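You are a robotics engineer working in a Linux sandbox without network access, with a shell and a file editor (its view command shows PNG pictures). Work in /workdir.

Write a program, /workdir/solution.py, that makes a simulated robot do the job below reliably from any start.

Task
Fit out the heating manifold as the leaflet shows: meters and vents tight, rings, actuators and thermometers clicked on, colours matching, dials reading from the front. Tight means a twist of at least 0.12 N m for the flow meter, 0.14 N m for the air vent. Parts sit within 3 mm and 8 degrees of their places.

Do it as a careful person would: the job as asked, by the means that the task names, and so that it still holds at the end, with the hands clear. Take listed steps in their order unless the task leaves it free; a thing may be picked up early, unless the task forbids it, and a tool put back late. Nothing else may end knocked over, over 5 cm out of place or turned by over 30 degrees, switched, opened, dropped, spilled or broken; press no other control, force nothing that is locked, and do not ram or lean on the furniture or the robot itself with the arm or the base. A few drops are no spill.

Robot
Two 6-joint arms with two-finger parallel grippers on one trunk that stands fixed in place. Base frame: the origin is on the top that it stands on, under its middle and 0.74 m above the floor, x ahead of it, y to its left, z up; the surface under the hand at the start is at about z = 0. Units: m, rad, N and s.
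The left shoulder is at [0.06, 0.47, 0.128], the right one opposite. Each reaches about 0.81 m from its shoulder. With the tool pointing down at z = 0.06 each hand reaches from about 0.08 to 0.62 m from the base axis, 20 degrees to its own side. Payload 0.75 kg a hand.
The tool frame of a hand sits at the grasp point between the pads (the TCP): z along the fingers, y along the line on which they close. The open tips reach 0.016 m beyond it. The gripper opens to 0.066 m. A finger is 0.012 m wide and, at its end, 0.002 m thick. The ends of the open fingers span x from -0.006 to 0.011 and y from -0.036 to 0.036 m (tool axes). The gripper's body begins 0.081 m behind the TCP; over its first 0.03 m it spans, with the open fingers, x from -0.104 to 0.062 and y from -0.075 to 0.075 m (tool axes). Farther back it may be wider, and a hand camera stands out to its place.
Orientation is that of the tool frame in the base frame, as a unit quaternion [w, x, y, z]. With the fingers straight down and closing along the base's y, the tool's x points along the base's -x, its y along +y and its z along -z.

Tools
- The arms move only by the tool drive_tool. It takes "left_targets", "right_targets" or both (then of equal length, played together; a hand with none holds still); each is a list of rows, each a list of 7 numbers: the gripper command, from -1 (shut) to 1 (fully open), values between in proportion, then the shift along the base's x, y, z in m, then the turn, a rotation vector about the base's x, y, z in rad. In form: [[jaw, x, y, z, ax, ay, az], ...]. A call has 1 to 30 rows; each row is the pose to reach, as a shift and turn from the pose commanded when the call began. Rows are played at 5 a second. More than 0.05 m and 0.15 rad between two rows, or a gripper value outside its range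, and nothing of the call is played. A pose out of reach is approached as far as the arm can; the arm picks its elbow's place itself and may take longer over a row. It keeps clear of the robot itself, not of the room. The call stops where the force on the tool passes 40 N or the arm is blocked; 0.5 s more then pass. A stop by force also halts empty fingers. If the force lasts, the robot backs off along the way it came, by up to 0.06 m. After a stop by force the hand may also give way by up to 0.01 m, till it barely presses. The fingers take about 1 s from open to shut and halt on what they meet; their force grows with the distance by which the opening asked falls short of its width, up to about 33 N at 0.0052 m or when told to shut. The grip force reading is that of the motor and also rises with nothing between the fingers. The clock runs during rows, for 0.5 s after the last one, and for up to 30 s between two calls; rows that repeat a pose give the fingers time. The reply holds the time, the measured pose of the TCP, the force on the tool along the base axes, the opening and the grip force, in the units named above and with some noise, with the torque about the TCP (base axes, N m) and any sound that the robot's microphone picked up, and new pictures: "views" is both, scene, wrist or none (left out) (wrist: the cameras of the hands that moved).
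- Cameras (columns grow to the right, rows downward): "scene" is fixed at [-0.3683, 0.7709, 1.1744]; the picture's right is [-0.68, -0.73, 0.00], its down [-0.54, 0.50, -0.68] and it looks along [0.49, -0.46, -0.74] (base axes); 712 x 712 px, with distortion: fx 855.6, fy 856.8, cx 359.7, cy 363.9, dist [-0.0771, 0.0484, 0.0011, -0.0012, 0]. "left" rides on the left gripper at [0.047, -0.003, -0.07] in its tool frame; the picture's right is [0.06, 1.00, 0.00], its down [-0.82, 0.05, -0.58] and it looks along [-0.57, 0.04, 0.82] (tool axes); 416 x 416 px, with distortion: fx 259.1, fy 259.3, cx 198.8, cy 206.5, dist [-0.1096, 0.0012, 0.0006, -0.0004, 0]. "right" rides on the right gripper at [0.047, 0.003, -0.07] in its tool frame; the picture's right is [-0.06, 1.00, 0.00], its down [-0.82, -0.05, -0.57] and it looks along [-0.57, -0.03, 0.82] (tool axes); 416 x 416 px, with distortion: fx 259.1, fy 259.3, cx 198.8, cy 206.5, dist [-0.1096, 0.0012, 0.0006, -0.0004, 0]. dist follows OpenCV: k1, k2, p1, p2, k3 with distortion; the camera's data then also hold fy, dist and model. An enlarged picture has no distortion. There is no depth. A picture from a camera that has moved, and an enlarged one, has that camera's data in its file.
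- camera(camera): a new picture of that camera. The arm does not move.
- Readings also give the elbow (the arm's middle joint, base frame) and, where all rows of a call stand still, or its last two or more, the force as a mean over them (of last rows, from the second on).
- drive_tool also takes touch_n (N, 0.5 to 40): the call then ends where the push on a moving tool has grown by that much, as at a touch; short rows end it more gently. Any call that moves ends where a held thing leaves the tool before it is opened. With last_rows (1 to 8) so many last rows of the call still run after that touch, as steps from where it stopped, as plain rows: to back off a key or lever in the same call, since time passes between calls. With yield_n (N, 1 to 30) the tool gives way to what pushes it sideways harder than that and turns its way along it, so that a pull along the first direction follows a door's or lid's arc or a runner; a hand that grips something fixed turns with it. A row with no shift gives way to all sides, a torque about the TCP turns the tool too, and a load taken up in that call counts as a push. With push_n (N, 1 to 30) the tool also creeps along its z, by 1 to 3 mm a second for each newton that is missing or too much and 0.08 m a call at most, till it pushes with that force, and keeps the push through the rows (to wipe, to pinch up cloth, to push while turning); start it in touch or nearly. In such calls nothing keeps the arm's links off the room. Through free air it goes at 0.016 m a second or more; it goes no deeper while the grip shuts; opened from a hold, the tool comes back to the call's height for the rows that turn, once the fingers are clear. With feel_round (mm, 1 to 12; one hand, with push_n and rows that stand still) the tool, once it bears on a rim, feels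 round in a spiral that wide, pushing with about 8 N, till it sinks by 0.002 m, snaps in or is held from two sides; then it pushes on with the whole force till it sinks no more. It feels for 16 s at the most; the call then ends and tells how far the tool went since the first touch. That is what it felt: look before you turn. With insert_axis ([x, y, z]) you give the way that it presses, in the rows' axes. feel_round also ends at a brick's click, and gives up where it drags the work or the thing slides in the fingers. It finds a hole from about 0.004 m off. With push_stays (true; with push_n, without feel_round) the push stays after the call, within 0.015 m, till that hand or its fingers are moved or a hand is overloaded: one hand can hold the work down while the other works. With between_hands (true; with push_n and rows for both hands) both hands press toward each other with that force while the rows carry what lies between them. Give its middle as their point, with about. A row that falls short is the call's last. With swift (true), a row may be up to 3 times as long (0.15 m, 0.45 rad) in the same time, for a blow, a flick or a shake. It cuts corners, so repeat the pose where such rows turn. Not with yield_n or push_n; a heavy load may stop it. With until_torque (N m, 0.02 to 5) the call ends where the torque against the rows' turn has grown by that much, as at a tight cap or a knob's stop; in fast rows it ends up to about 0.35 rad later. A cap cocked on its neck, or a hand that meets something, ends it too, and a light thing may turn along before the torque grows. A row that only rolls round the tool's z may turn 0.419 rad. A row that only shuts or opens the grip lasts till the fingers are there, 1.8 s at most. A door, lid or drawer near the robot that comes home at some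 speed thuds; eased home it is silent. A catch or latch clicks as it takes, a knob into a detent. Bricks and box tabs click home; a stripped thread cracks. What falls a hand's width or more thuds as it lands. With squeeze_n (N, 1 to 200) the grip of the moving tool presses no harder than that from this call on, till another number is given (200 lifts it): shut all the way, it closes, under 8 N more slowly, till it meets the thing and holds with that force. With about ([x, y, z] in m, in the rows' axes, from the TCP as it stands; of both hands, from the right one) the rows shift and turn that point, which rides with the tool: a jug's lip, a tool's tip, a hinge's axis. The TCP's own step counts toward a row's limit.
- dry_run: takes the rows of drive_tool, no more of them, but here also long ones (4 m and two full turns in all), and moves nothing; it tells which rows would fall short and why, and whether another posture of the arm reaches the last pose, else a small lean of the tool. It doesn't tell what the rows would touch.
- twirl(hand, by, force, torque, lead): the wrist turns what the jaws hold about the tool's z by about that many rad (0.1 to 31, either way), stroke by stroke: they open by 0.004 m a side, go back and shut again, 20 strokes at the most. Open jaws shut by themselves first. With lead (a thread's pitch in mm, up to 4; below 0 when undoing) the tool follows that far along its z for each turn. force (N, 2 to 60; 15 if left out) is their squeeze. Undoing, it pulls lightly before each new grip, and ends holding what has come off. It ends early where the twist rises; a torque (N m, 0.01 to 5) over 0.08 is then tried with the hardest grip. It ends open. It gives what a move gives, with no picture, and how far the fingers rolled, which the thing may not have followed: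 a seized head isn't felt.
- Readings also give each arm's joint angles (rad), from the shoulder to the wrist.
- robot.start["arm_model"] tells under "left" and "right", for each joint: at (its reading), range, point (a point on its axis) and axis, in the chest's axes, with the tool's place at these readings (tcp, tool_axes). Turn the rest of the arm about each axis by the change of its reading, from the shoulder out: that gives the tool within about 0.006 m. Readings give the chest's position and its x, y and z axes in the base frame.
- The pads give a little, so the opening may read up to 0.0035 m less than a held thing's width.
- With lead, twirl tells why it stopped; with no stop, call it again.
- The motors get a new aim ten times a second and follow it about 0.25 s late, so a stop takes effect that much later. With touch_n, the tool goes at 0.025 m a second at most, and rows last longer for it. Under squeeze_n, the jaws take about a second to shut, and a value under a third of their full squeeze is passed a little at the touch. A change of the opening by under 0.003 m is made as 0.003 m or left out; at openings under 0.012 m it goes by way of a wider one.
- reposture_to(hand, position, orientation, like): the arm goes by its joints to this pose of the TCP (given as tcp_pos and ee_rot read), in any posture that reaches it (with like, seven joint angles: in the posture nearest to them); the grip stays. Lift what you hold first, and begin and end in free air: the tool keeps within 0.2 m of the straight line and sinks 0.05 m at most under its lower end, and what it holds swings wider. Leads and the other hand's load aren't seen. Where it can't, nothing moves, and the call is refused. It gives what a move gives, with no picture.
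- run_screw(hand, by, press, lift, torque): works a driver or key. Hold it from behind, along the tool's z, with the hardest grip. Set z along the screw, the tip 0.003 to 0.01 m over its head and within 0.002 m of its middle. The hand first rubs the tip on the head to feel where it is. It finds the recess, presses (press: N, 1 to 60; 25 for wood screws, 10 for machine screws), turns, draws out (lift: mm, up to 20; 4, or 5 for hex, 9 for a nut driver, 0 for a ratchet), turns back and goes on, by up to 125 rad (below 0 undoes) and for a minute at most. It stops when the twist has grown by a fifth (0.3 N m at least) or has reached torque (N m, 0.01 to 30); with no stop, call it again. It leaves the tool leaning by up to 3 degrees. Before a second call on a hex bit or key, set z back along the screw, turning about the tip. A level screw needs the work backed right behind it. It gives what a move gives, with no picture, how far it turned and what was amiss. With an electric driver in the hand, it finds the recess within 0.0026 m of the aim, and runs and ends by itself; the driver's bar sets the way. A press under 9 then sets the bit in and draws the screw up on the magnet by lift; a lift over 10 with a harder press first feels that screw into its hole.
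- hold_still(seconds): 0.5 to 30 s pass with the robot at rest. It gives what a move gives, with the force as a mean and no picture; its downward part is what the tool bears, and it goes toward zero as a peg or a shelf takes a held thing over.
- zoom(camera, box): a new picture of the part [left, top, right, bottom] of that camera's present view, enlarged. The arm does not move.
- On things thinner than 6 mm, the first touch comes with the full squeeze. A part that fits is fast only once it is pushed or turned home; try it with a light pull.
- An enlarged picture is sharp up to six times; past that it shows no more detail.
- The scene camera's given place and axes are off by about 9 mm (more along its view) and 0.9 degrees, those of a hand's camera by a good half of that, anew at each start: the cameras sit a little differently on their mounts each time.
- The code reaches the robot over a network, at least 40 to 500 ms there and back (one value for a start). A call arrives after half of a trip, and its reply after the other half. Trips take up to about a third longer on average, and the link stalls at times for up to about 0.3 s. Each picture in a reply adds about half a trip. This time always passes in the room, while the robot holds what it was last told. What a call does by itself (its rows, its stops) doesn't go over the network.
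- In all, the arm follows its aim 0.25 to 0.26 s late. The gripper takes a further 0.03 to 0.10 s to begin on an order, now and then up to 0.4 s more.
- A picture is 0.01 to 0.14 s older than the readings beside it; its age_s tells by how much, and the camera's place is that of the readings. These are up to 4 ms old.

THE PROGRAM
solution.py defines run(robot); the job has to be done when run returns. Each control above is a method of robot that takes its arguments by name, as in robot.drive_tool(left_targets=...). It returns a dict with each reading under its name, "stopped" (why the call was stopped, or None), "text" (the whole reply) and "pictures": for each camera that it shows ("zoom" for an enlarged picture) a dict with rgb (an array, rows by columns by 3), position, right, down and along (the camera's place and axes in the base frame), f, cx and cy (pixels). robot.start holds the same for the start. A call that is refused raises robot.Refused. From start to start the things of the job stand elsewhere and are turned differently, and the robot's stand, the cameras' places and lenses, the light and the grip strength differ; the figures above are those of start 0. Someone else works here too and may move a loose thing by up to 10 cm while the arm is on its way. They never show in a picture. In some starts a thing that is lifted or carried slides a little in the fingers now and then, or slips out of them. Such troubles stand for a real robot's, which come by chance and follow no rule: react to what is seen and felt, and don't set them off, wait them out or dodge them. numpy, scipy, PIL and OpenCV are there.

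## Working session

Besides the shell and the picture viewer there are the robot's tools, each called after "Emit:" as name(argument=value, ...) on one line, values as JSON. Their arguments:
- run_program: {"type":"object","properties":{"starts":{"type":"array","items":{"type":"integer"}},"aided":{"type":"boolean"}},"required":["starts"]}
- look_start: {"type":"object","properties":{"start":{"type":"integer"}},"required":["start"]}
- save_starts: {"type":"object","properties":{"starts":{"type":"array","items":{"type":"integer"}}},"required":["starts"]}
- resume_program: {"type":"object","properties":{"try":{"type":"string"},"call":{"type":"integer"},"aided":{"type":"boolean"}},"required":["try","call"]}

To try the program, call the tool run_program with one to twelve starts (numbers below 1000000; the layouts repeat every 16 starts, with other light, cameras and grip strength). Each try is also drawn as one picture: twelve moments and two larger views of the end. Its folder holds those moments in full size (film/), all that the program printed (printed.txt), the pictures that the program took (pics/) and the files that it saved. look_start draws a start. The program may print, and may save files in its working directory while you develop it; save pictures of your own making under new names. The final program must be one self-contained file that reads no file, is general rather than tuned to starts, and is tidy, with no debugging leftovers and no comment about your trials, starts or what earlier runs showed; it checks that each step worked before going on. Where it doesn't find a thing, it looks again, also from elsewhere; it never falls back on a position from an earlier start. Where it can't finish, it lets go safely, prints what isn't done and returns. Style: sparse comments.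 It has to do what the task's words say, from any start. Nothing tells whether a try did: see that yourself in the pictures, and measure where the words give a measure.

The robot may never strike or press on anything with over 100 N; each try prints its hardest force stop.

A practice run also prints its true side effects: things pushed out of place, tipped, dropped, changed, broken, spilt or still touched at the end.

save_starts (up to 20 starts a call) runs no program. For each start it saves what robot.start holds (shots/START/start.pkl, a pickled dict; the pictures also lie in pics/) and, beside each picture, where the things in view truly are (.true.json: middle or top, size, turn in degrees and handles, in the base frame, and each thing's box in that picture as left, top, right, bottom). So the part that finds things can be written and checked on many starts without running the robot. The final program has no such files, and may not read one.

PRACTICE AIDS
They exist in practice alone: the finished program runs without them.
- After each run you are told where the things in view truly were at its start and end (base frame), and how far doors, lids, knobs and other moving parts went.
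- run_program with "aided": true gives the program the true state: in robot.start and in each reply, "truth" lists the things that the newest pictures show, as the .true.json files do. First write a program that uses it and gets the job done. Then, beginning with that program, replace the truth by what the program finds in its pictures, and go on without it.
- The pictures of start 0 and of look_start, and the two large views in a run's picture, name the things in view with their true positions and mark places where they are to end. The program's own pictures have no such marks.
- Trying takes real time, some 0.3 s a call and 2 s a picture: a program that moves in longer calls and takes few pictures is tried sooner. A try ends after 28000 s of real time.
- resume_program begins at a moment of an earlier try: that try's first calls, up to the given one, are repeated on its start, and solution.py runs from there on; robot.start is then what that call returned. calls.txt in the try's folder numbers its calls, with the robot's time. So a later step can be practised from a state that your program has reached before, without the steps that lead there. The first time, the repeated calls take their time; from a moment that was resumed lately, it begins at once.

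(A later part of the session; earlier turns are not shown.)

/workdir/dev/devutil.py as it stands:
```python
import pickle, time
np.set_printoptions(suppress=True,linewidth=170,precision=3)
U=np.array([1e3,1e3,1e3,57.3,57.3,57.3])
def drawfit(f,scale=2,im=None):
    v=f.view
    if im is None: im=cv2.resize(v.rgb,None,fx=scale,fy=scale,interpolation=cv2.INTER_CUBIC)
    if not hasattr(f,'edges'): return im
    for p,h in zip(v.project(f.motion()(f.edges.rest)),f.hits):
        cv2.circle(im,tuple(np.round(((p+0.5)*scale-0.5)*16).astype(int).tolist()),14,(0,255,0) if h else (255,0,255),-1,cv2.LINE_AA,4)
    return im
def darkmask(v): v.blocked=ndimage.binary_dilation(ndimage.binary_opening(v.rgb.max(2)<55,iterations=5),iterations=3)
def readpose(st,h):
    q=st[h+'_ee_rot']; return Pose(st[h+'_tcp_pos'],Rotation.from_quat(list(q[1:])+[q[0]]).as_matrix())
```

```bash
cd /workdir; cat src/f_plan.py dev/harness.py build.py exp/all.py exp/f2.py
```

```text
# ---------------------------------------------------------------- planning

YAWS = np.arange(24) * np.pi / 12
TILTS = (0, 0.2, -0.2, 0.45, -0.45, 0.7, -0.7, 0.87)
PLAY = 12 * MM
MARGINS = np.interp(hand_skin(0)[:, 2], [-0.081, TIP], [0.02, 0.005])
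NOWHERE = (np.inf, None)


def cheapest(options):
    return min(options, key=lambda option: option[0], default=NOWHERE)


def slant(hold):
    """The angle between the fingers and the axis of what they hold; 0 for a grip from its top."""
    return float(np.arctan2(hold.axis[0], -hold.axis[2]))


class Room:
    """The obstacles of one moment, without the thing that is being handled."""

    def __init__(self, world, but=None):
        bodies = [(EASEL_BULK if solids is EASEL else solids, pose) for solids, pose in world.bodies([but])] + world.robot
        self.solids = [(solid, pose.inv()) for solids, pose in bodies for solid in solids]
        corners = [pose(solid.corners) for solids, pose in bodies for solid in solids]
        self.low, self.high = (np.array([limit(c, 0) for c in corners]) for limit in (np.min, np.max))

    def shares(self, points, margins):
        """For the table and each obstacle near by, the smallest share of a margin that the points leave."""
        margins = np.broadcast_to(margins, len(points))
        shares = [np.min(points[:, 2] / margins)]
        low, high = points.min(0) - margins.max(), points.max(0) + margins.max()
        for k in np.flatnonzero(np.all((self.low < high) & (self.high > low), 1)):
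            solid, inverse = self.solids[k]
            near = points[:, 2] - margins < self.high[k, 2]
            if near.any():
                shares.append(np.min(solid.distance(inverse(points[near])) / margins[near]))
        return np.minimum(shares, 1)

    def space(self, points):
        return np.min([solid.distance(inverse(points)) for solid, inverse in self.solids], 0)

    def cost(self, arm, tool, opening):
        """How awkward a pose of the hand is; infinite if it is out of reach or collides."""
        q, slack = arm.joints_for(tool, 0)
        if slack < 0.006 or not arm.allows(q):
            return np.inf
        shares = self.shares(tool(hand_skin(opening)), MARGINS)
        if shares.min() < 0.15:
            return np.inf
        return (3 * np.sum((1 - shares) ** 2) + 3 * (1 + tool.axis[2]) + 0.06 * q[5] ** 2 + 0.2 * q[3] ** 2
                + 20 * max(0.025 - slack, 0) + 2 * max(0.6 - q[4], 0))


def grasps(thing):
    """Poses of the hand that take a thing across its diameter."""
    kind, pose = thing.kind, thing.pose
    for yaw, tilt in itertools.product(YAWS, TILTS):
        tool = hand_pose(pose(EZ * (kind.grip + 5 * MM)), yaw, tilt)
        across = tool.R[:, 1]
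        if abs(across @ pose.axis) < 0.135:
            tool = tool.moved(0, swing(across, across - (across @ pose.axis) * pose.axis))
            angle = abs(slant(tool.inv() * pose))
            tool.p -= tool.R @ (2.5 * MM, 0, TIP - (5 + 3 * np.sin(angle)) * MM)
            if angle < 1.2:
                lowest = (pose.inv() * tool)([(-1.5 * MM, 0, TIP), (8.7 * MM, 0, TIP)])[:, 2].min()
                tool.p += pose.axis * max(kind.grip - lowest, 0)
            yield tool


class Plan:
    """Finds the next move that brings a thing nearer to a site: onto it, upright within reach, or onto its side."""

    def __init__(self, world, arms, thing, site, mishaps):
        self.whim = np.random.default_rng(mishaps).uniform(0, 0.4 * mishaps, 1000)
        self.arms, self.thing, self.kind, self.site = arms, thing, thing.kind, site
        self.room = Room(world, thing)
        self.middle = world.manifold.p
        self.opening = self.kind.width + PLAY
        self.known = {}

    def remembered(self, method, arm, hold):
        yaw = round(heading(hold.inv().R[:, 1]) / 0.1) if self.kind.dial else 0
        key = method.__name__, arm.name, round(slant(hold) / 0.05), yaw
            self.known[key] = method(arm, hold)

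    def turned(self, hold, tilt):
        """The orientations in which a held thing can be let go with its axis at this tilt."""
        carried = Pose(R=DOWN) * hold
        turn = swing(carried.axis, [np.copysign(np.sin(tilt), carried.axis[0]), 0, np.cos(tilt)])
        return [rot(EZ * yaw) @ rot(turn) @ carried.R for yaw in YAWS] if norm(turn) < 1.15 else []

    def onto_site(self, arm, hold):
        """Cost and pose of the hand where it lets go of the thing on its site."""
        kind, p = self.kind, self.site.pose.p
        if abs(slant(hold)) > (0.8 if kind.dial else 0.3):
            return NOWHERE
        options = []
        for R in [self.site.pose.R] if kind.dial else self.turned(hold, 0):
            tool = Pose([*p[:2], kind.entered if kind.threaded else kind.seat], R) * hold.inv()
            if arm.reaches(Pose([*p[:2], kind.rim + 3 * MM], R) * hold.inv(), 0.003):
                blind = 1 + tool.R[:, 0] @ unit((self.middle - p) * (1, 1, 0))
                options.append((self.room.cost(arm, tool, self.opening) + 0.25 * blind, tool))
        return cheapest(options)

    def spots(self, arms):
        """Free places on the table that suit these arms, the best first."""
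        grid = np.stack(np.meshgrid(np.arange(0.1, 0.5, 0.02), np.arange(-0.66, 0.66, 0.02), 0), -1).reshape(-1, 3)
        space = np.minimum(self.room.space(grid + 0.002 * EZ), self.room.space(grid + 0.05 * EZ)) - self.kind.radius
        cost = np.linalg.norm(grid - self.thing.pose.p * (1, 1, 0), axis=1) - 30 * np.minimum(space, 0.06)
        for arm in arms:
            reach = np.linalg.norm((grid - arm.shoulder)[:, :2], axis=1)
            cost += 12 * np.maximum(np.abs(reach - 0.36) - 0.08, 0) + 100 * (reach > 0.58)
        cost[space < 0.008] = np.inf
        spots = []
        while len(spots) < 4 and cost.min() < 50:
            spots.append(grid[cost.argmin()])
            cost[np.linalg.norm(grid - spots[-1], axis=1) < 0.035] = np.inf
        return spots

    def onward(self, spot, R):
        """The cost of going on to the site from an upright stand."""
        key = tuple(spot), round(heading(R[:, 0]) / 0.1) if self.kind.dial else 0
            self.known[key] = self.best(Thing(self.kind, Pose(spot, R)), self.onto_site)[0]

    def onto_table(self, arm, hold):
        finisher = min(self.arms, key=lambda arm: norm(arm.shoulder - self.site.pose.p))
        stands = self.turned(hold, 0) if self.kind.tilts[0] == 0 else []
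        for base, arms in ((10, {arm, finisher}), (20, {arm})):
            for spot in self.spots(arms):
                cost, tool = cheapest((self.room.cost(arm, Pose(spot, R) * hold.inv(), self.opening),
                                       Pose(spot, R) * hold.inv()) for R in stands)
                if cost < np.inf and (base > 10 or self.onward(spot, np.eye(3)) < np.inf):
                    return base + cost, tool
        options = []
        for spot, R in itertools.product(self.spots({arm}), self.turned(hold, self.kind.side)):
            tool = Pose(spot + EZ * self.kind.resting(R), R) * hold.inv()
            averted = abs(wrap(heading(R[:, 2]) - heading(arm.shoulder - spot)))
            options.append((30 + 3 * averted + self.room.cost(arm, tool, self.opening), tool))
        return cheapest(options)

    def best(self, thing, destination):
        """Cost, arm and grasp with which a thing gets to a destination most easily."""
        options = []
        for arm in self.arms:
            if norm((thing.middle - arm.shoulder)[:2]) < 0.72:
                options += [(self.room.cost(arm, tool, self.opening) + whim, arm, tool)
                            for tool, whim in zip(grasps(thing), self.whim)]
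        best = np.inf, None, None
        for cost, arm, tool in sorted(options, key=lambda option: option[0]):
            if cost + (10 if destination == self.onto_table else 0) >= best[0]:
                break
            cost += self.remembered(destination, arm, tool.inv() * thing.pose)[0]
            best = min(best, (cost, arm, tool), key=lambda option: option[0])
        return best


def rolls(world, arm, site):
    """The widest range of the last joint through which an arm can turn the thing on a site."""
    room, kind = Room(world, site.thing), site.kind
    p = site.pose.p + EZ * (kind.grip + 2 * MM + TIP)
    angles = np.linspace(2.7, -2.7, 19)
    free = [room.cost(arm, hand_pose(p, heading(p - arm.shoulder) + angle), kind.width + 8 * MM) < np.inf
            for angle in angles]
    runs, count = ndimage.label(free)
    return max((angles[runs == k + 1] for k in range(count)), key=len, default=[])


def route(world, arm, goal, opening, margin=0.022):
    """Corners of a way to the goal that is no higher and no nearer to the shoulder than it has to be."""
    room, start = Room(world, arm.held), arm.pose
    outline = hand_skin(opening)
    if arm.held:
        outline = np.r_[outline, arm.hold(arm.held.kind.corners)]

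    def raised(pose, height, reach=1.0):
        out = (pose.p - arm.shoulder) * (1, 1, 0)
        return pose.moved(EZ * max(height - pose(outline)[:, 2].min(), 0) - unit(out) * max(norm(out) - reach, 0))

    best = 0.1, None
    heights = [0.0] * (norm((goal.p - start.p)[:2]) < 0.03) + [0.08, 0.11, 0.15, 0.19, 0.23]
    for height, reach in itertools.product(heights, (1.0, 0.4, 0.3)):
        corners = [raised(start, height), raised(start, height, reach), raised(goal, height, reach), raised(goal, height)]
        way = arm.way(corners[1:], arm.joints_for(arm.within_reach(corners[0]))[0], 0.025)
        share = 1.0
        for q in way[np.argsort(-np.abs(np.arange(len(way)) - len(way) / 2))]:
            share = min(share, room.shares(arm.true_pose(q)(outline), margin).min())
            if share <= best[0]:
                break
        if share > best[0]:
            best = share + 0.05, corners + [goal]
        if best[0] >= 1:
            break
    if best[1] is None:
        raise Mishap("no free way")
    return best[1]


def lookout(world, arms, active, points, weights):
    """The arm and pose that show most of the weighted points, and the share of each weight that is left then."""
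    options = []
    for arm, reach, azimuth, turn in itertools.product(arms, (0.2, 0.3, 0.4, 0.5), np.arange(-5, 6) * 0.33,
                                                       (0, 0.9, -0.9, 1.8, -1.8)):
        tool = hand_pose(arm.shoulder * (1, 1, 0) + rot(EZ * azimuth) @ (reach, 0, 0.175), azimuth + turn, -0.2)
        local = (tool * arm.true_mount).inv()(points)
        distance = np.linalg.norm(local, axis=1)
        seen = np.all(np.abs(local[:, :2]) < 0.7 * local[:, 2:], 1) * np.clip((SIGHT - 0.02 - distance) / 0.08, 0, 1)
        effort = 1 + 0.15 * (arm is not active) + 0.3 * norm(tool.p - arm.pose.p) + 0.02 * abs(turn)
        options.append((seen * np.where(local[:, 1] < 0, 1, 0.5) @ weights / effort, effort, arm, tool, seen))
    room, best, tried = Room(world), (0, None, None, None), 0
    for _, effort, arm, tool, seen in sorted(options, key=lambda option: -option[0]):
        if arm.reaches(tool) and room.shares(tool(hand_skin(OPEN)), 0.03).min() > 0.99:
            eye = tool(arm.true_mount.p)
            distance = np.linalg.norm(points - eye, axis=1)
            fingers = [(FINGERS[side], tool * Pose(side * EY * OPEN / 2)) for side in (-1, 1)]
            clear = cast(world.bodies() + world.robot + fingers, eye, (points - eye) / distance[:, None])[0] > distance
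            left = 1 - seen * np.where(clear, 0.93, 0.4)
            best = max(best, (seen * clear @ weights / effort, arm, tool, left), key=lambda option: option[0])
            tried += 1
            if tried == 14:
                break
    return best[1:]
import os, sys, io, traceback, functools
class Rec:
    """Records every call; keeps pictures as png."""
    def __init__(s,robot,n0=0):
        s._r=robot; s.start=robot.start; s.Refused=robot.Refused; s.n=n0; s.calls=[]; s.t=robot.start.get('t',0); s.truth=robot.start.get('truth'); s.npic=0
    def __getattr__(s,name):
        if name.startswith('_'): raise AttributeError(name)
        def call(**kw):
            s.n+=1
            try: r=getattr(s._r,name)(**kw)
            except s.Refused as e:
                s.calls.append((s.n,name,kw,('refused',str(e)))); log('REFUSED',name,e); raise
            s.t=r.get('t',s.t)
            if r.get('truth'): s.truth=r['truth']
            s.calls.append((s.n,name,kw,{k:v for k,v in r.items() if k not in('pictures','arm_model')})); s.last=r
            for p in (r.get('pictures') or {}).values(): p['call']=s.n; s.npic+=1
            if r.get('stopped'): log('STOPPED:',r['stopped'])
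            if r.get('heard'): log('HEARD',r['heard'])
            return r
        return call
REC=None; SUMMARY=[]; T0=time.time(); LOGF=None
def log(*a):
    line=(f'[{REC.n} {REC.t:.0f}s] ' if REC else '')+' '.join(str(x) for x in a)
    if LOGF: LOGF.write(line+'\n'); LOGF.flush()
    else: print(line)
def pack(r):
    r=dict(r)
    if r.get('pictures'):
        r['pictures']={k:{**p,'rgb':cv2.imencode('.png',np.asarray(p['rgb']),[cv2.IMWRITE_PNG_COMPRESSION,1])[1]} for k,p in r['pictures'].items()}
    return r
def unpack(r):
    r=dict(r)
    if r.get('pictures'): r['pictures']={k:{**p,'rgb':cv2.imdecode(p['rgb'],1)} for k,p in r['pictures'].items()}
    return r
def _consts():
    c={'kind:'+k.name:k for k in KINDS}
    c.update({n:globals()[n] for n in ('TRAY','EASEL','TRUNK','ARM_BASE')}); c.update({f'finger{s}':f for s,f in FINGERS.items()}); return c
class _P(pickle.Pickler):
    def __init__(s,h): super().__init__(h); s.ids={id(v):k for k,v in _consts().items()}
    def persistent_id(s,o):
        if isinstance(o,Rec) or type(o).__name__=='Replay': return 'robot'
        if isinstance(o,type) and globals().get(o.__name__) is o: return 'class:'+o.__name__
        return s.ids.get(id(o))
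def dump(o,f):
    with open(f,'wb') as h: _P(h).dump(o)
def load(f,robot=None):
    c=_consts()
    class _U(pickle.Unpickler):
        def persistent_load(s,i): return robot if i=='robot' else c[i] if i in c else globals()[i[6:]]
    return _U(open(f,'rb')).load()
def _vget(s):
    d={k:v for k,v in s.__dict__.items() if k not in('image','tones','rgb','blocked')}
    d['png']=cv2.imencode('.png',s.rgb,[cv2.IMWRITE_PNG_COMPRESSION,3])[1]; return d
def _vset(s,d):
    s.__dict__.update(d)
    if 'png' in d:
        s.rgb=cv2.imdecode(s.__dict__.pop('png'),1); s.image=s.rgb.astype(np.float32); s.blocked=np.zeros(s.rgb.shape[:2],bool)
        s.tones=balanced(s.image)
View.__getstate__=_vget; View.__setstate__=_vset
_vinit=View.__init__
def _v2(s,p): _vinit(s,p); s.call=p.get('call',0)
View.__init__=_v2
def P6(d): return np.round(d*U,1)
def mm(p): return np.round(np.asarray(p)*1000,1)
def wrapm(cls,name,before=None,after=None):
    f=getattr(cls,name) if isinstance(cls,type) else cls[name]
    @functools.wraps(f)
    def g(*a,**k):
        if before: before(*a,**k)
        t=time.process_time(); r=f(*a,**k); CPU[name]=CPU.get(name,0)+time.process_time()-t
        if after: after(r,*a,**k)
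        return r
    setattr(cls,name,g) if isinstance(cls,type) else cls.__setitem__(name,g)
CPU={}
def tdesc(t): return f'{t.kind.name}@{mm(t.pose.p)} tilt {np.degrees(np.arccos(np.clip(t.pose.axis[2],-1,1))):.0f}'
def hdesc(a,p): return f'{a.name[0].upper()} {mm(p.p)} yaw {np.degrees(p.yaw-np.pi)%360:.0f} tilt {np.degrees(np.arccos(np.clip(-p.axis[2],-1,1))):.0f} q {a.joints_for(p)[0].round(2)}'
def instrument():
    os.makedirs('v',exist_ok=True)
    def ck(job,site,*a):
        dump(job,f'ck_{REC.n}.pkl'); log('=====',site.name,f'real {time.time()-T0:.0f}')
    wrapm(Job,'fit',ck,lambda r,job,site: (log('done' if site.done else 'NOT DONE',site.name),site.done or SUMMARY.append('NOT DONE '+site.name)))
    def step(job,f,*a):
        if f.__name__ in('fetch','deliver','fasten'): dump(job,f'ck_{REC.n}.pkl'); log('--',f.__name__)
    wrapm(Job,'attempt',step)
    wrapm(Job,'recover',lambda job,arm: log('MISHAP','w',mm(arm.width),hdesc(arm,arm.pose)))
    LAST=[None]; mi=Mishap.__init__
    def m2(s,*a): mi(s,*a); LAST[0]=a
    Mishap.__init__=m2
    wrapm(Job,'choose',None,lambda r,*a: log('choose',tdesc(r[0]),hdesc(r[1],r[2])))
    wrapm(Job,'search',lambda job,kinds: log('search',[(k.name,job.world.missing(k)) for k in kinds if job.world.missing(k)]),
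          lambda r,job,kinds: log('searched, missing',[(k.name,job.world.missing(k)) for k in kinds if job.world.missing(k)]))
    S={}
    def s0(w,view,hand):
        S['t']=list(w.things); dump((w,view,hand),f'v/{view.call}.pkl')
    def s1(r,w,view,hand):
        for t in S['t']:
            if t not in w.things: log('   lost',tdesc(t),'view',view.call)
        for t in w.things:
            if t not in S['t']: log('   found',tdesc(t),'view',view.call,f'range {t.range:.2f}')
    wrapm(World,'survey',s0,s1); wrapm(World,'guesses'); wrapm(globals(),'route'); wrapm(globals(),'lookout'); wrapm(Arm,'way')
    wrapm(World,'find_furniture',None,lambda r,w,v: (log('furniture',r,[(mm(p.p)[:2],round(p.yaw,2)) for _,p in w.furniture()]),dump(v,'v/scene.pkl')))
    wrapm(World,'read_dial',None,lambda r,*a: log('   dial',r if r is None else round(np.degrees(r),1)))
    wrapm(World,'check_site',lambda w,view,site,hand: dump((w,view,hand,w.sites.index(site)),f'v/{view.call}s.pkl'),lambda r,w,v,site,hand: log('   site',r,site.thing and mm(site.thing.pose.p[2]),FITS[-1]))
    def sg0(a,view,*x,**k): S['cam']=a.camera_model(view.q)[0]
    def sg1(r,a,view,*x,**k):
        if r or len(a.sightings)<9: log('   sight',r,FITS[-1],'cam change',P6(view.pose.minus(S['cam'])),'local',mm(a.local))
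    wrapm(Arm,'sight',sg0,sg1)
    FITS=[]
    wrapm(Fit,'refine',None,lambda r,f,*a,**k: FITS.append(f'{f.count}/{f.share:.2f}') or FITS.__delitem__(slice(0,-5)))
    def h0(job,a,view): S['hold']=a.hold; dump((job.world,view,a),f'v/{view.call}h.pkl')
    wrapm(Job,'check_hold',h0,lambda r,job,a,view: log('   hold',FITS[-2:],'change',P6(a.hold.minus(S['hold'])),'slant',round(np.degrees(slant(a.hold)),1),'w',mm(a.width)))
    def st0(a,*x,**k): S['n']=REC.n
    wrapm(Arm,'settle',st0,lambda r,a,goal,tol,*x: log('   settle',mm(r),'of',mm(tol),'in',REC.n-S['n']))
    def b1(r,a,goal,force=0,**k):
        log('   bear',force,'miss',mm(a.pose.p-goal.p),'F',a.force,('origin z %.1f'%((a.pose*a.hold).p[2]*1000)) if a.held else '')
    wrapm(Arm,'bear',None,b1)
    wrapm(Arm,'feel',None,lambda r,a: log('   feel origin',mm((a.pose*a.hold).p)))
    wrapm(Arm,'roll',None,lambda r,a,to: log('   roll',round(to,1),'twist',round(-a.torque@a.reading.axis,2),'z',mm(a.pose.p[2]),'F',a.force) if a.jaw<-.99 else None)
    wrapm(Arm,'grip',None,lambda r,a,o,**k: log('   shut',mm(a.width)) if o==0 else None)
    wrapm(Job,'set_down',lambda job,a,goal: log('   set down',mm(goal.p),hdesc(a,goal*a.hold.inv())))
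    wrapm(Job,'insert',lambda job,a,site,goal: log('   insert',mm(goal.p),hdesc(a,goal*a.hold.inv())))
def devrun(robot,main,ck=None):
    global REC,LOGF
    REC=Rec(robot,int(ck.split('_')[-1][:-4]) if ck else 0); LOGF=open('log.txt','w'); instrument()
    globals()['print']=lambda *a,**k: log('PRINT',*a) if not k else __import__('builtins').print(*a,**k)
    try: main(load(ck,REC) if ck else Job(REC))
    except Exception: traceback.print_exc(file=sys.stdout); traceback.print_exc(file=LOGF)
    finally:
        pickle.dump((pack(robot.start),REC.calls),open('calls.pkl','wb'))
        log('cpu',{k:round(v) for k,v in CPU.items()})
        print(f'calls {REC.n} pics {REC.npic} sim {REC.t:.0f}s real {time.time()-T0:.0f}s cpu {time.process_time():.0f}s',*SUMMARY,file=sys.stdout)
#!/usr/bin/env python
"""build.py [exp/foo.py] : dev build;  build.py --final : plain concatenation"""
import sys,glob
src=''.join(open(f).read() for f in sorted(glob.glob('/workdir/src/[a-z]_*.py')))
if '--final' not in sys.argv:
    src+='\n\n'+open('/workdir/dev/sheet.py').read().split("if __name__")[0]+open('/workdir/dev/devutil.py').read()+'\n'+open('/workdir/dev/harness.py').read()
    for f in sys.argv[1:]: src+='\n\n'+open(f).read()
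compile(src,'solution.py','exec')
open('/workdir/solution.py','w').write(src); print(len(src.splitlines()),'lines')
def run(robot): devrun(robot,Job.run)
def main(job):
    job.prepare()
    for site in job.world.sites[:6]: job.fit(site)
    dump(job,f'ck_{REC.n}.pkl')
def run(robot): devrun(robot,main)
```

```bash
cd /workdir; cat src/a_geom.py | sed -n 1,256p
```

```text
import itertools
import re

import numpy as np
import cv2
from scipy import ndimage
from scipy.optimize import linear_sum_assignment
from scipy.spatial import ConvexHull
from scipy.spatial.transform import Rotation

MM = 0.001
EX, EY, EZ = np.eye(3)
DOWN = np.diag([-1.0, 1.0, -1.0])


# ---------------------------------------------------------------- geometry

def rot(v):
    return cv2.Rodrigues(np.array(v, float))[0]


def rotvec(R):
    return Rotation.from_matrix(R).as_rotvec()


def norm(v):
    return float(np.linalg.norm(v))


def unit(v):
    return np.asarray(v, float) / max(norm(v), 1e-12)


def wrap(a):
    return (a + np.pi) % (2 * np.pi) - np.pi


def swing(a, b):
    """The smallest rotation vector that turns direction a into b."""
    axis = np.cross(a, b)
    return unit(axis) * np.arctan2(norm(axis), np.dot(a, b))


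def heading(v):
    return float(np.arctan2(v[1], v[0]))


class Pose:
    def __init__(self, p=(0, 0, 0), R=None):
        self.p = np.array(p, float)
        self.R = np.eye(3) if R is None else np.array(R, float)

    def __mul__(self, other):
        return Pose(self(other.p), self.R @ other.R)

    def __call__(self, points):
        return np.asarray(points, float) @ self.R.T + self.p

    def inv(self):
        return Pose(-self.p @ self.R, self.R.T)

    def moved(self, shift, turn=(0, 0, 0)):
        return Pose(self.p + shift, rot(turn) @ self.R)

    def minus(self, other):
        return np.r_[self.p - other.p, rotvec(self.R @ other.R.T)]

    @property
    def axis(self):
        return self.R[:, 2]

    @property
    def yaw(self):
        return heading(self.R[:, 0])


class View:
    """A picture with its lens and the pose of its camera."""

    def __init__(self, picture):
        u, _, v = np.linalg.svd(np.array([picture[k] for k in ("right", "down", "along")], float).T)
        self.given = self.pose = Pose(picture["position"], u @ v)
        self.f = np.array([picture["f"], picture.get("fy", picture["f"])], float)
        self.c = np.array([picture["cx"], picture["cy"]], float)
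        self.dist = np.array(picture.get("dist", [0] * 5), float)
        self.rgb = np.asarray(picture["rgb"])
        self.image = self.rgb.astype(np.float32)
        self.size = np.array(self.rgb.shape[1::-1])
        self.blocked = np.zeros(self.rgb.shape[:2], bool)
        self.tones = balanced(self.image)

    def pixel(self, local):
        depth = np.maximum(local[..., 2], 1e-4)
        x, y = local[..., 0] / depth, local[..., 1] / depth
        r = np.minimum(x * x + y * y, 2.5)
        k1, k2, p1, p2, k3 = self.dist
        g = 1 + r * (k1 + r * (k2 + r * k3))
        return np.stack([x * g + 2 * p1 * x * y + p2 * (r + 2 * x * x),
                         y * g + p1 * (r + 2 * y * y) + 2 * p2 * x * y], -1) * self.f + self.c

    def project(self, points):
        return self.pixel((np.asarray(points, float) - self.pose.p) @ self.pose.R)

    def rays(self, uv):
        uv = np.asarray(uv, float)
        local = np.concatenate([(uv - self.c) / self.f, np.ones(uv.shape[:-1] + (1,))], -1)
        for _ in range(12 if self.dist.any() else 0):
            local[..., :2] += 1.15 * (uv - self.pixel(local)) / self.f
        return local @ self.pose.R.T / np.linalg.norm(local, axis=-1, keepdims=True)

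    def on_level(self, uv, z):
        d = self.rays(uv)
        return self.pose.p + d * ((z - self.pose.p[2]) / np.minimum(d[..., 2], -1e-3))[..., None]

    def inside(self, uv, margin=0):
        return np.all((uv >= margin) & (uv <= self.size - 1 - margin), -1)

    def free(self, uv, margin=2):
        ij = np.clip(np.round(uv).astype(int), 0, self.size - 1)
        return self.inside(uv, margin) & ~self.blocked[ij[..., 1], ij[..., 0]]

    def sample(self, uv, image=None):
        image = self.image if image is None else image
        flat = uv.reshape(-1, 2)
        at = [flat[:, 1], flat[:, 0]]
        planes = [ndimage.map_coordinates(image[..., k], at, order=1, mode="nearest")
                  for k in range(image.shape[2])]
        return np.stack(planes, -1).reshape(uv.shape[:-1] + (-1,))


# ---------------------------------------------------------------- solids

class Lathe:
    """A turned solid; its profile is a chain of (radius, height) in mm."""

    def __init__(self, stuff, profile, at=(0, 0)):
        self.stuff = STUFF.index(stuff)
        self.profile = np.array(profile, float) * MM
        self.at = np.array([at[0], at[1], 0]) * MM
        low, high = self.profile[:, 1].min(), self.profile[:, 1].max()
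        self.middle = self.at + EZ * (low + high) / 2
        self.girth, self.half = self.profile[:, 0].max(), (high - low) / 2
        self.radius = np.hypot(self.girth, self.half)
        self.corners = np.array([(*xy, z) for r, z in self.profile for xy in polygon(r, 8, self.at[:2])])

    def distance(self, points):
        off = points - self.middle
        return np.maximum(np.hypot(off[:, 0], off[:, 1]) - self.girth, np.abs(off[:, 2]) - self.half)

    def cast(self, eye, d):
        o = eye - self.at
        best = np.full(len(d), np.inf)
        dd, od, oo = d[:, 0] ** 2 + d[:, 1] ** 2, d[:, :2] @ o[:2], o[:2] @ o[:2]
        for (r0, z0), (r1, z1) in zip(self.profile, self.profile[1:]):
            if abs(z1 - z0) < 1e-9:
                t = (z0 - o[2]) / d[:, 2]
                rr = oo + t * (2 * od + t * dd)
                best = np.where((t > 0) & (t < best) & ((rr - r0 * r0) * (rr - r1 * r1) <= 0), t, best)
                continue
            k = (r1 - r0) / (z1 - z0)
            r = r0 + k * (o[2] - z0)
            a, b = dd - (k * d[:, 2]) ** 2, od - r * k * d[:, 2]
            root = np.sqrt(b * b - a * (oo - r * r))
            for t in ((-b - root) / a, (-b + root) / a):
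                z = o[2] + t * d[:, 2]
                best = np.where((t > 0) & (t < best) & ((z - z0) * (z - z1) <= 0), t, best)
        return best

    def curves(self, eye, spacing):
        for r, z in self.profile:
            if r > 0:
                a = np.linspace(0, 2 * np.pi, int(2 * np.pi * r / spacing) + 6, endpoint=False)
                c, s = np.cos(a), np.sin(a)
                yield self.at + np.c_[r * c, r * s, z + 0 * a], np.c_[-s, c, 0 * a]
        o = eye - self.at
        for (r0, z0), (r1, z1) in zip(self.profile, self.profile[1:]):
            if abs(z1 - z0) > 1.5 * spacing:
                cos = (r0 + (r1 - r0) / (z1 - z0) * (o[2] - z0)) / max(np.hypot(o[0], o[1]), 1e-9)
                if abs(cos) < 1:
                    for a in np.arctan2(o[1], o[0]) + np.array([-1, 1]) * np.arccos(cos):
                        out = np.array([np.cos(a), np.sin(a), 0])
                        yield segment(self.at + r0 * out + z0 * EZ, self.at + r1 * out + z1 * EZ, spacing)


class Hull:
    """The convex hull of some corners (mm); without edges it only hides other things."""

    def __init__(self, stuff, corners, edges=True):
        self.stuff = STUFF.index(stuff)
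        self.corners = np.array(corners, float) * MM
        hull = ConvexHull(self.corners)
        self.planes = np.unique(hull.equations.round(9), axis=0)
        self.edges = sorted({tuple(np.sort(np.delete(hull.simplices[a], k)))
                             for a, around in enumerate(hull.neighbors) for k, b in enumerate(around)
                             if edges and hull.equations[a, :3] @ hull.equations[b, :3] < 0.9999})
        self.middle = self.corners.mean(0)
        self.radius = np.linalg.norm(self.corners - self.middle, axis=1).max()

    def distance(self, points):
        return (self.planes[:, :3] @ points.T + self.planes[:, 3:]).max(0)

    def cast(self, eye, d):
        rate = d @ self.planes[:, :3].T
        t = -(self.planes[:, :3] @ eye + self.planes[:, 3]) / rate
        enter, leave = np.where(rate < 0, t, -np.inf).max(1), np.where(rate > 0, t, np.inf).min(1)
        return np.where((enter <= leave) & (enter > 0), enter, np.inf)

    def curves(self, eye, spacing):
        for a, b in self.edges:
            if norm(self.corners[a] - self.corners[b]) > spacing:
                yield segment(self.corners[a], self.corners[b], spacing)


def segment(a, b, spacing):
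    n = int(norm(b - a) / spacing + 0.37) + 1
    return a + np.outer((np.arange(n) + 0.5) / n, b - a), np.tile(unit(b - a), (n, 1))


def prism(stuff, outline, low, high, edges=True, order=(0, 1, 2)):
    corners = np.array([(a, b, z) for a, b in outline for z in (low, high)])
    return Hull(stuff, corners[:, order], edges)


def box(stuff, x0, x1, y0, y1, z0, z1, edges=True):
    return prism(stuff, [(x0, y0), (x1, y0), (x1, y1), (x0, y1)], z0, z1, edges)


def polygon(radius, sides, at=(0, 0), phase=0.0):
    a = phase + 2 * np.pi * np.arange(sides) / sides
    return np.c_[np.cos(a), np.sin(a)] * radius + at


def skin(solid, spacing):
    """Points all over a convex solid."""
    weights = np.array([(a, b, 16 - a - b) for a in range(17) for b in range(17 - a)]) / 16
    points = (weights @ solid.corners[ConvexHull(solid.corners).simplices]).reshape(-1, 3)
    return np.r_[solid.corners, points[np.unique(np.round(points / spacing), axis=0, return_index=True)[1]]]


def cast(bodies, eye, rays):
    """Distance to the first surface along each ray, its stuff and its body (-1: the table)."""
    with np.errstate(all="ignore"):
        depth = np.full(len(rays), 9.0)
        stuff = np.full(len(rays), STUFF.index("wood"))
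        owner = np.full(len(rays), -1)
        for index, (solids, pose) in enumerate(bodies):
            o, d = pose.inv()(eye), rays @ pose.R
            for solid in solids:
                to = solid.middle - o
                near = np.flatnonzero((d @ to) ** 2 >= to @ to - solid.radius ** 2)
                if len(near):
                    t = solid.cast(o, d[near])
                    first = t < depth[near]
                    near = near[first]
                    depth[near], stuff[near], owner[near] = t[first], solid.stuff, index
    return depth, stuff, owner
```

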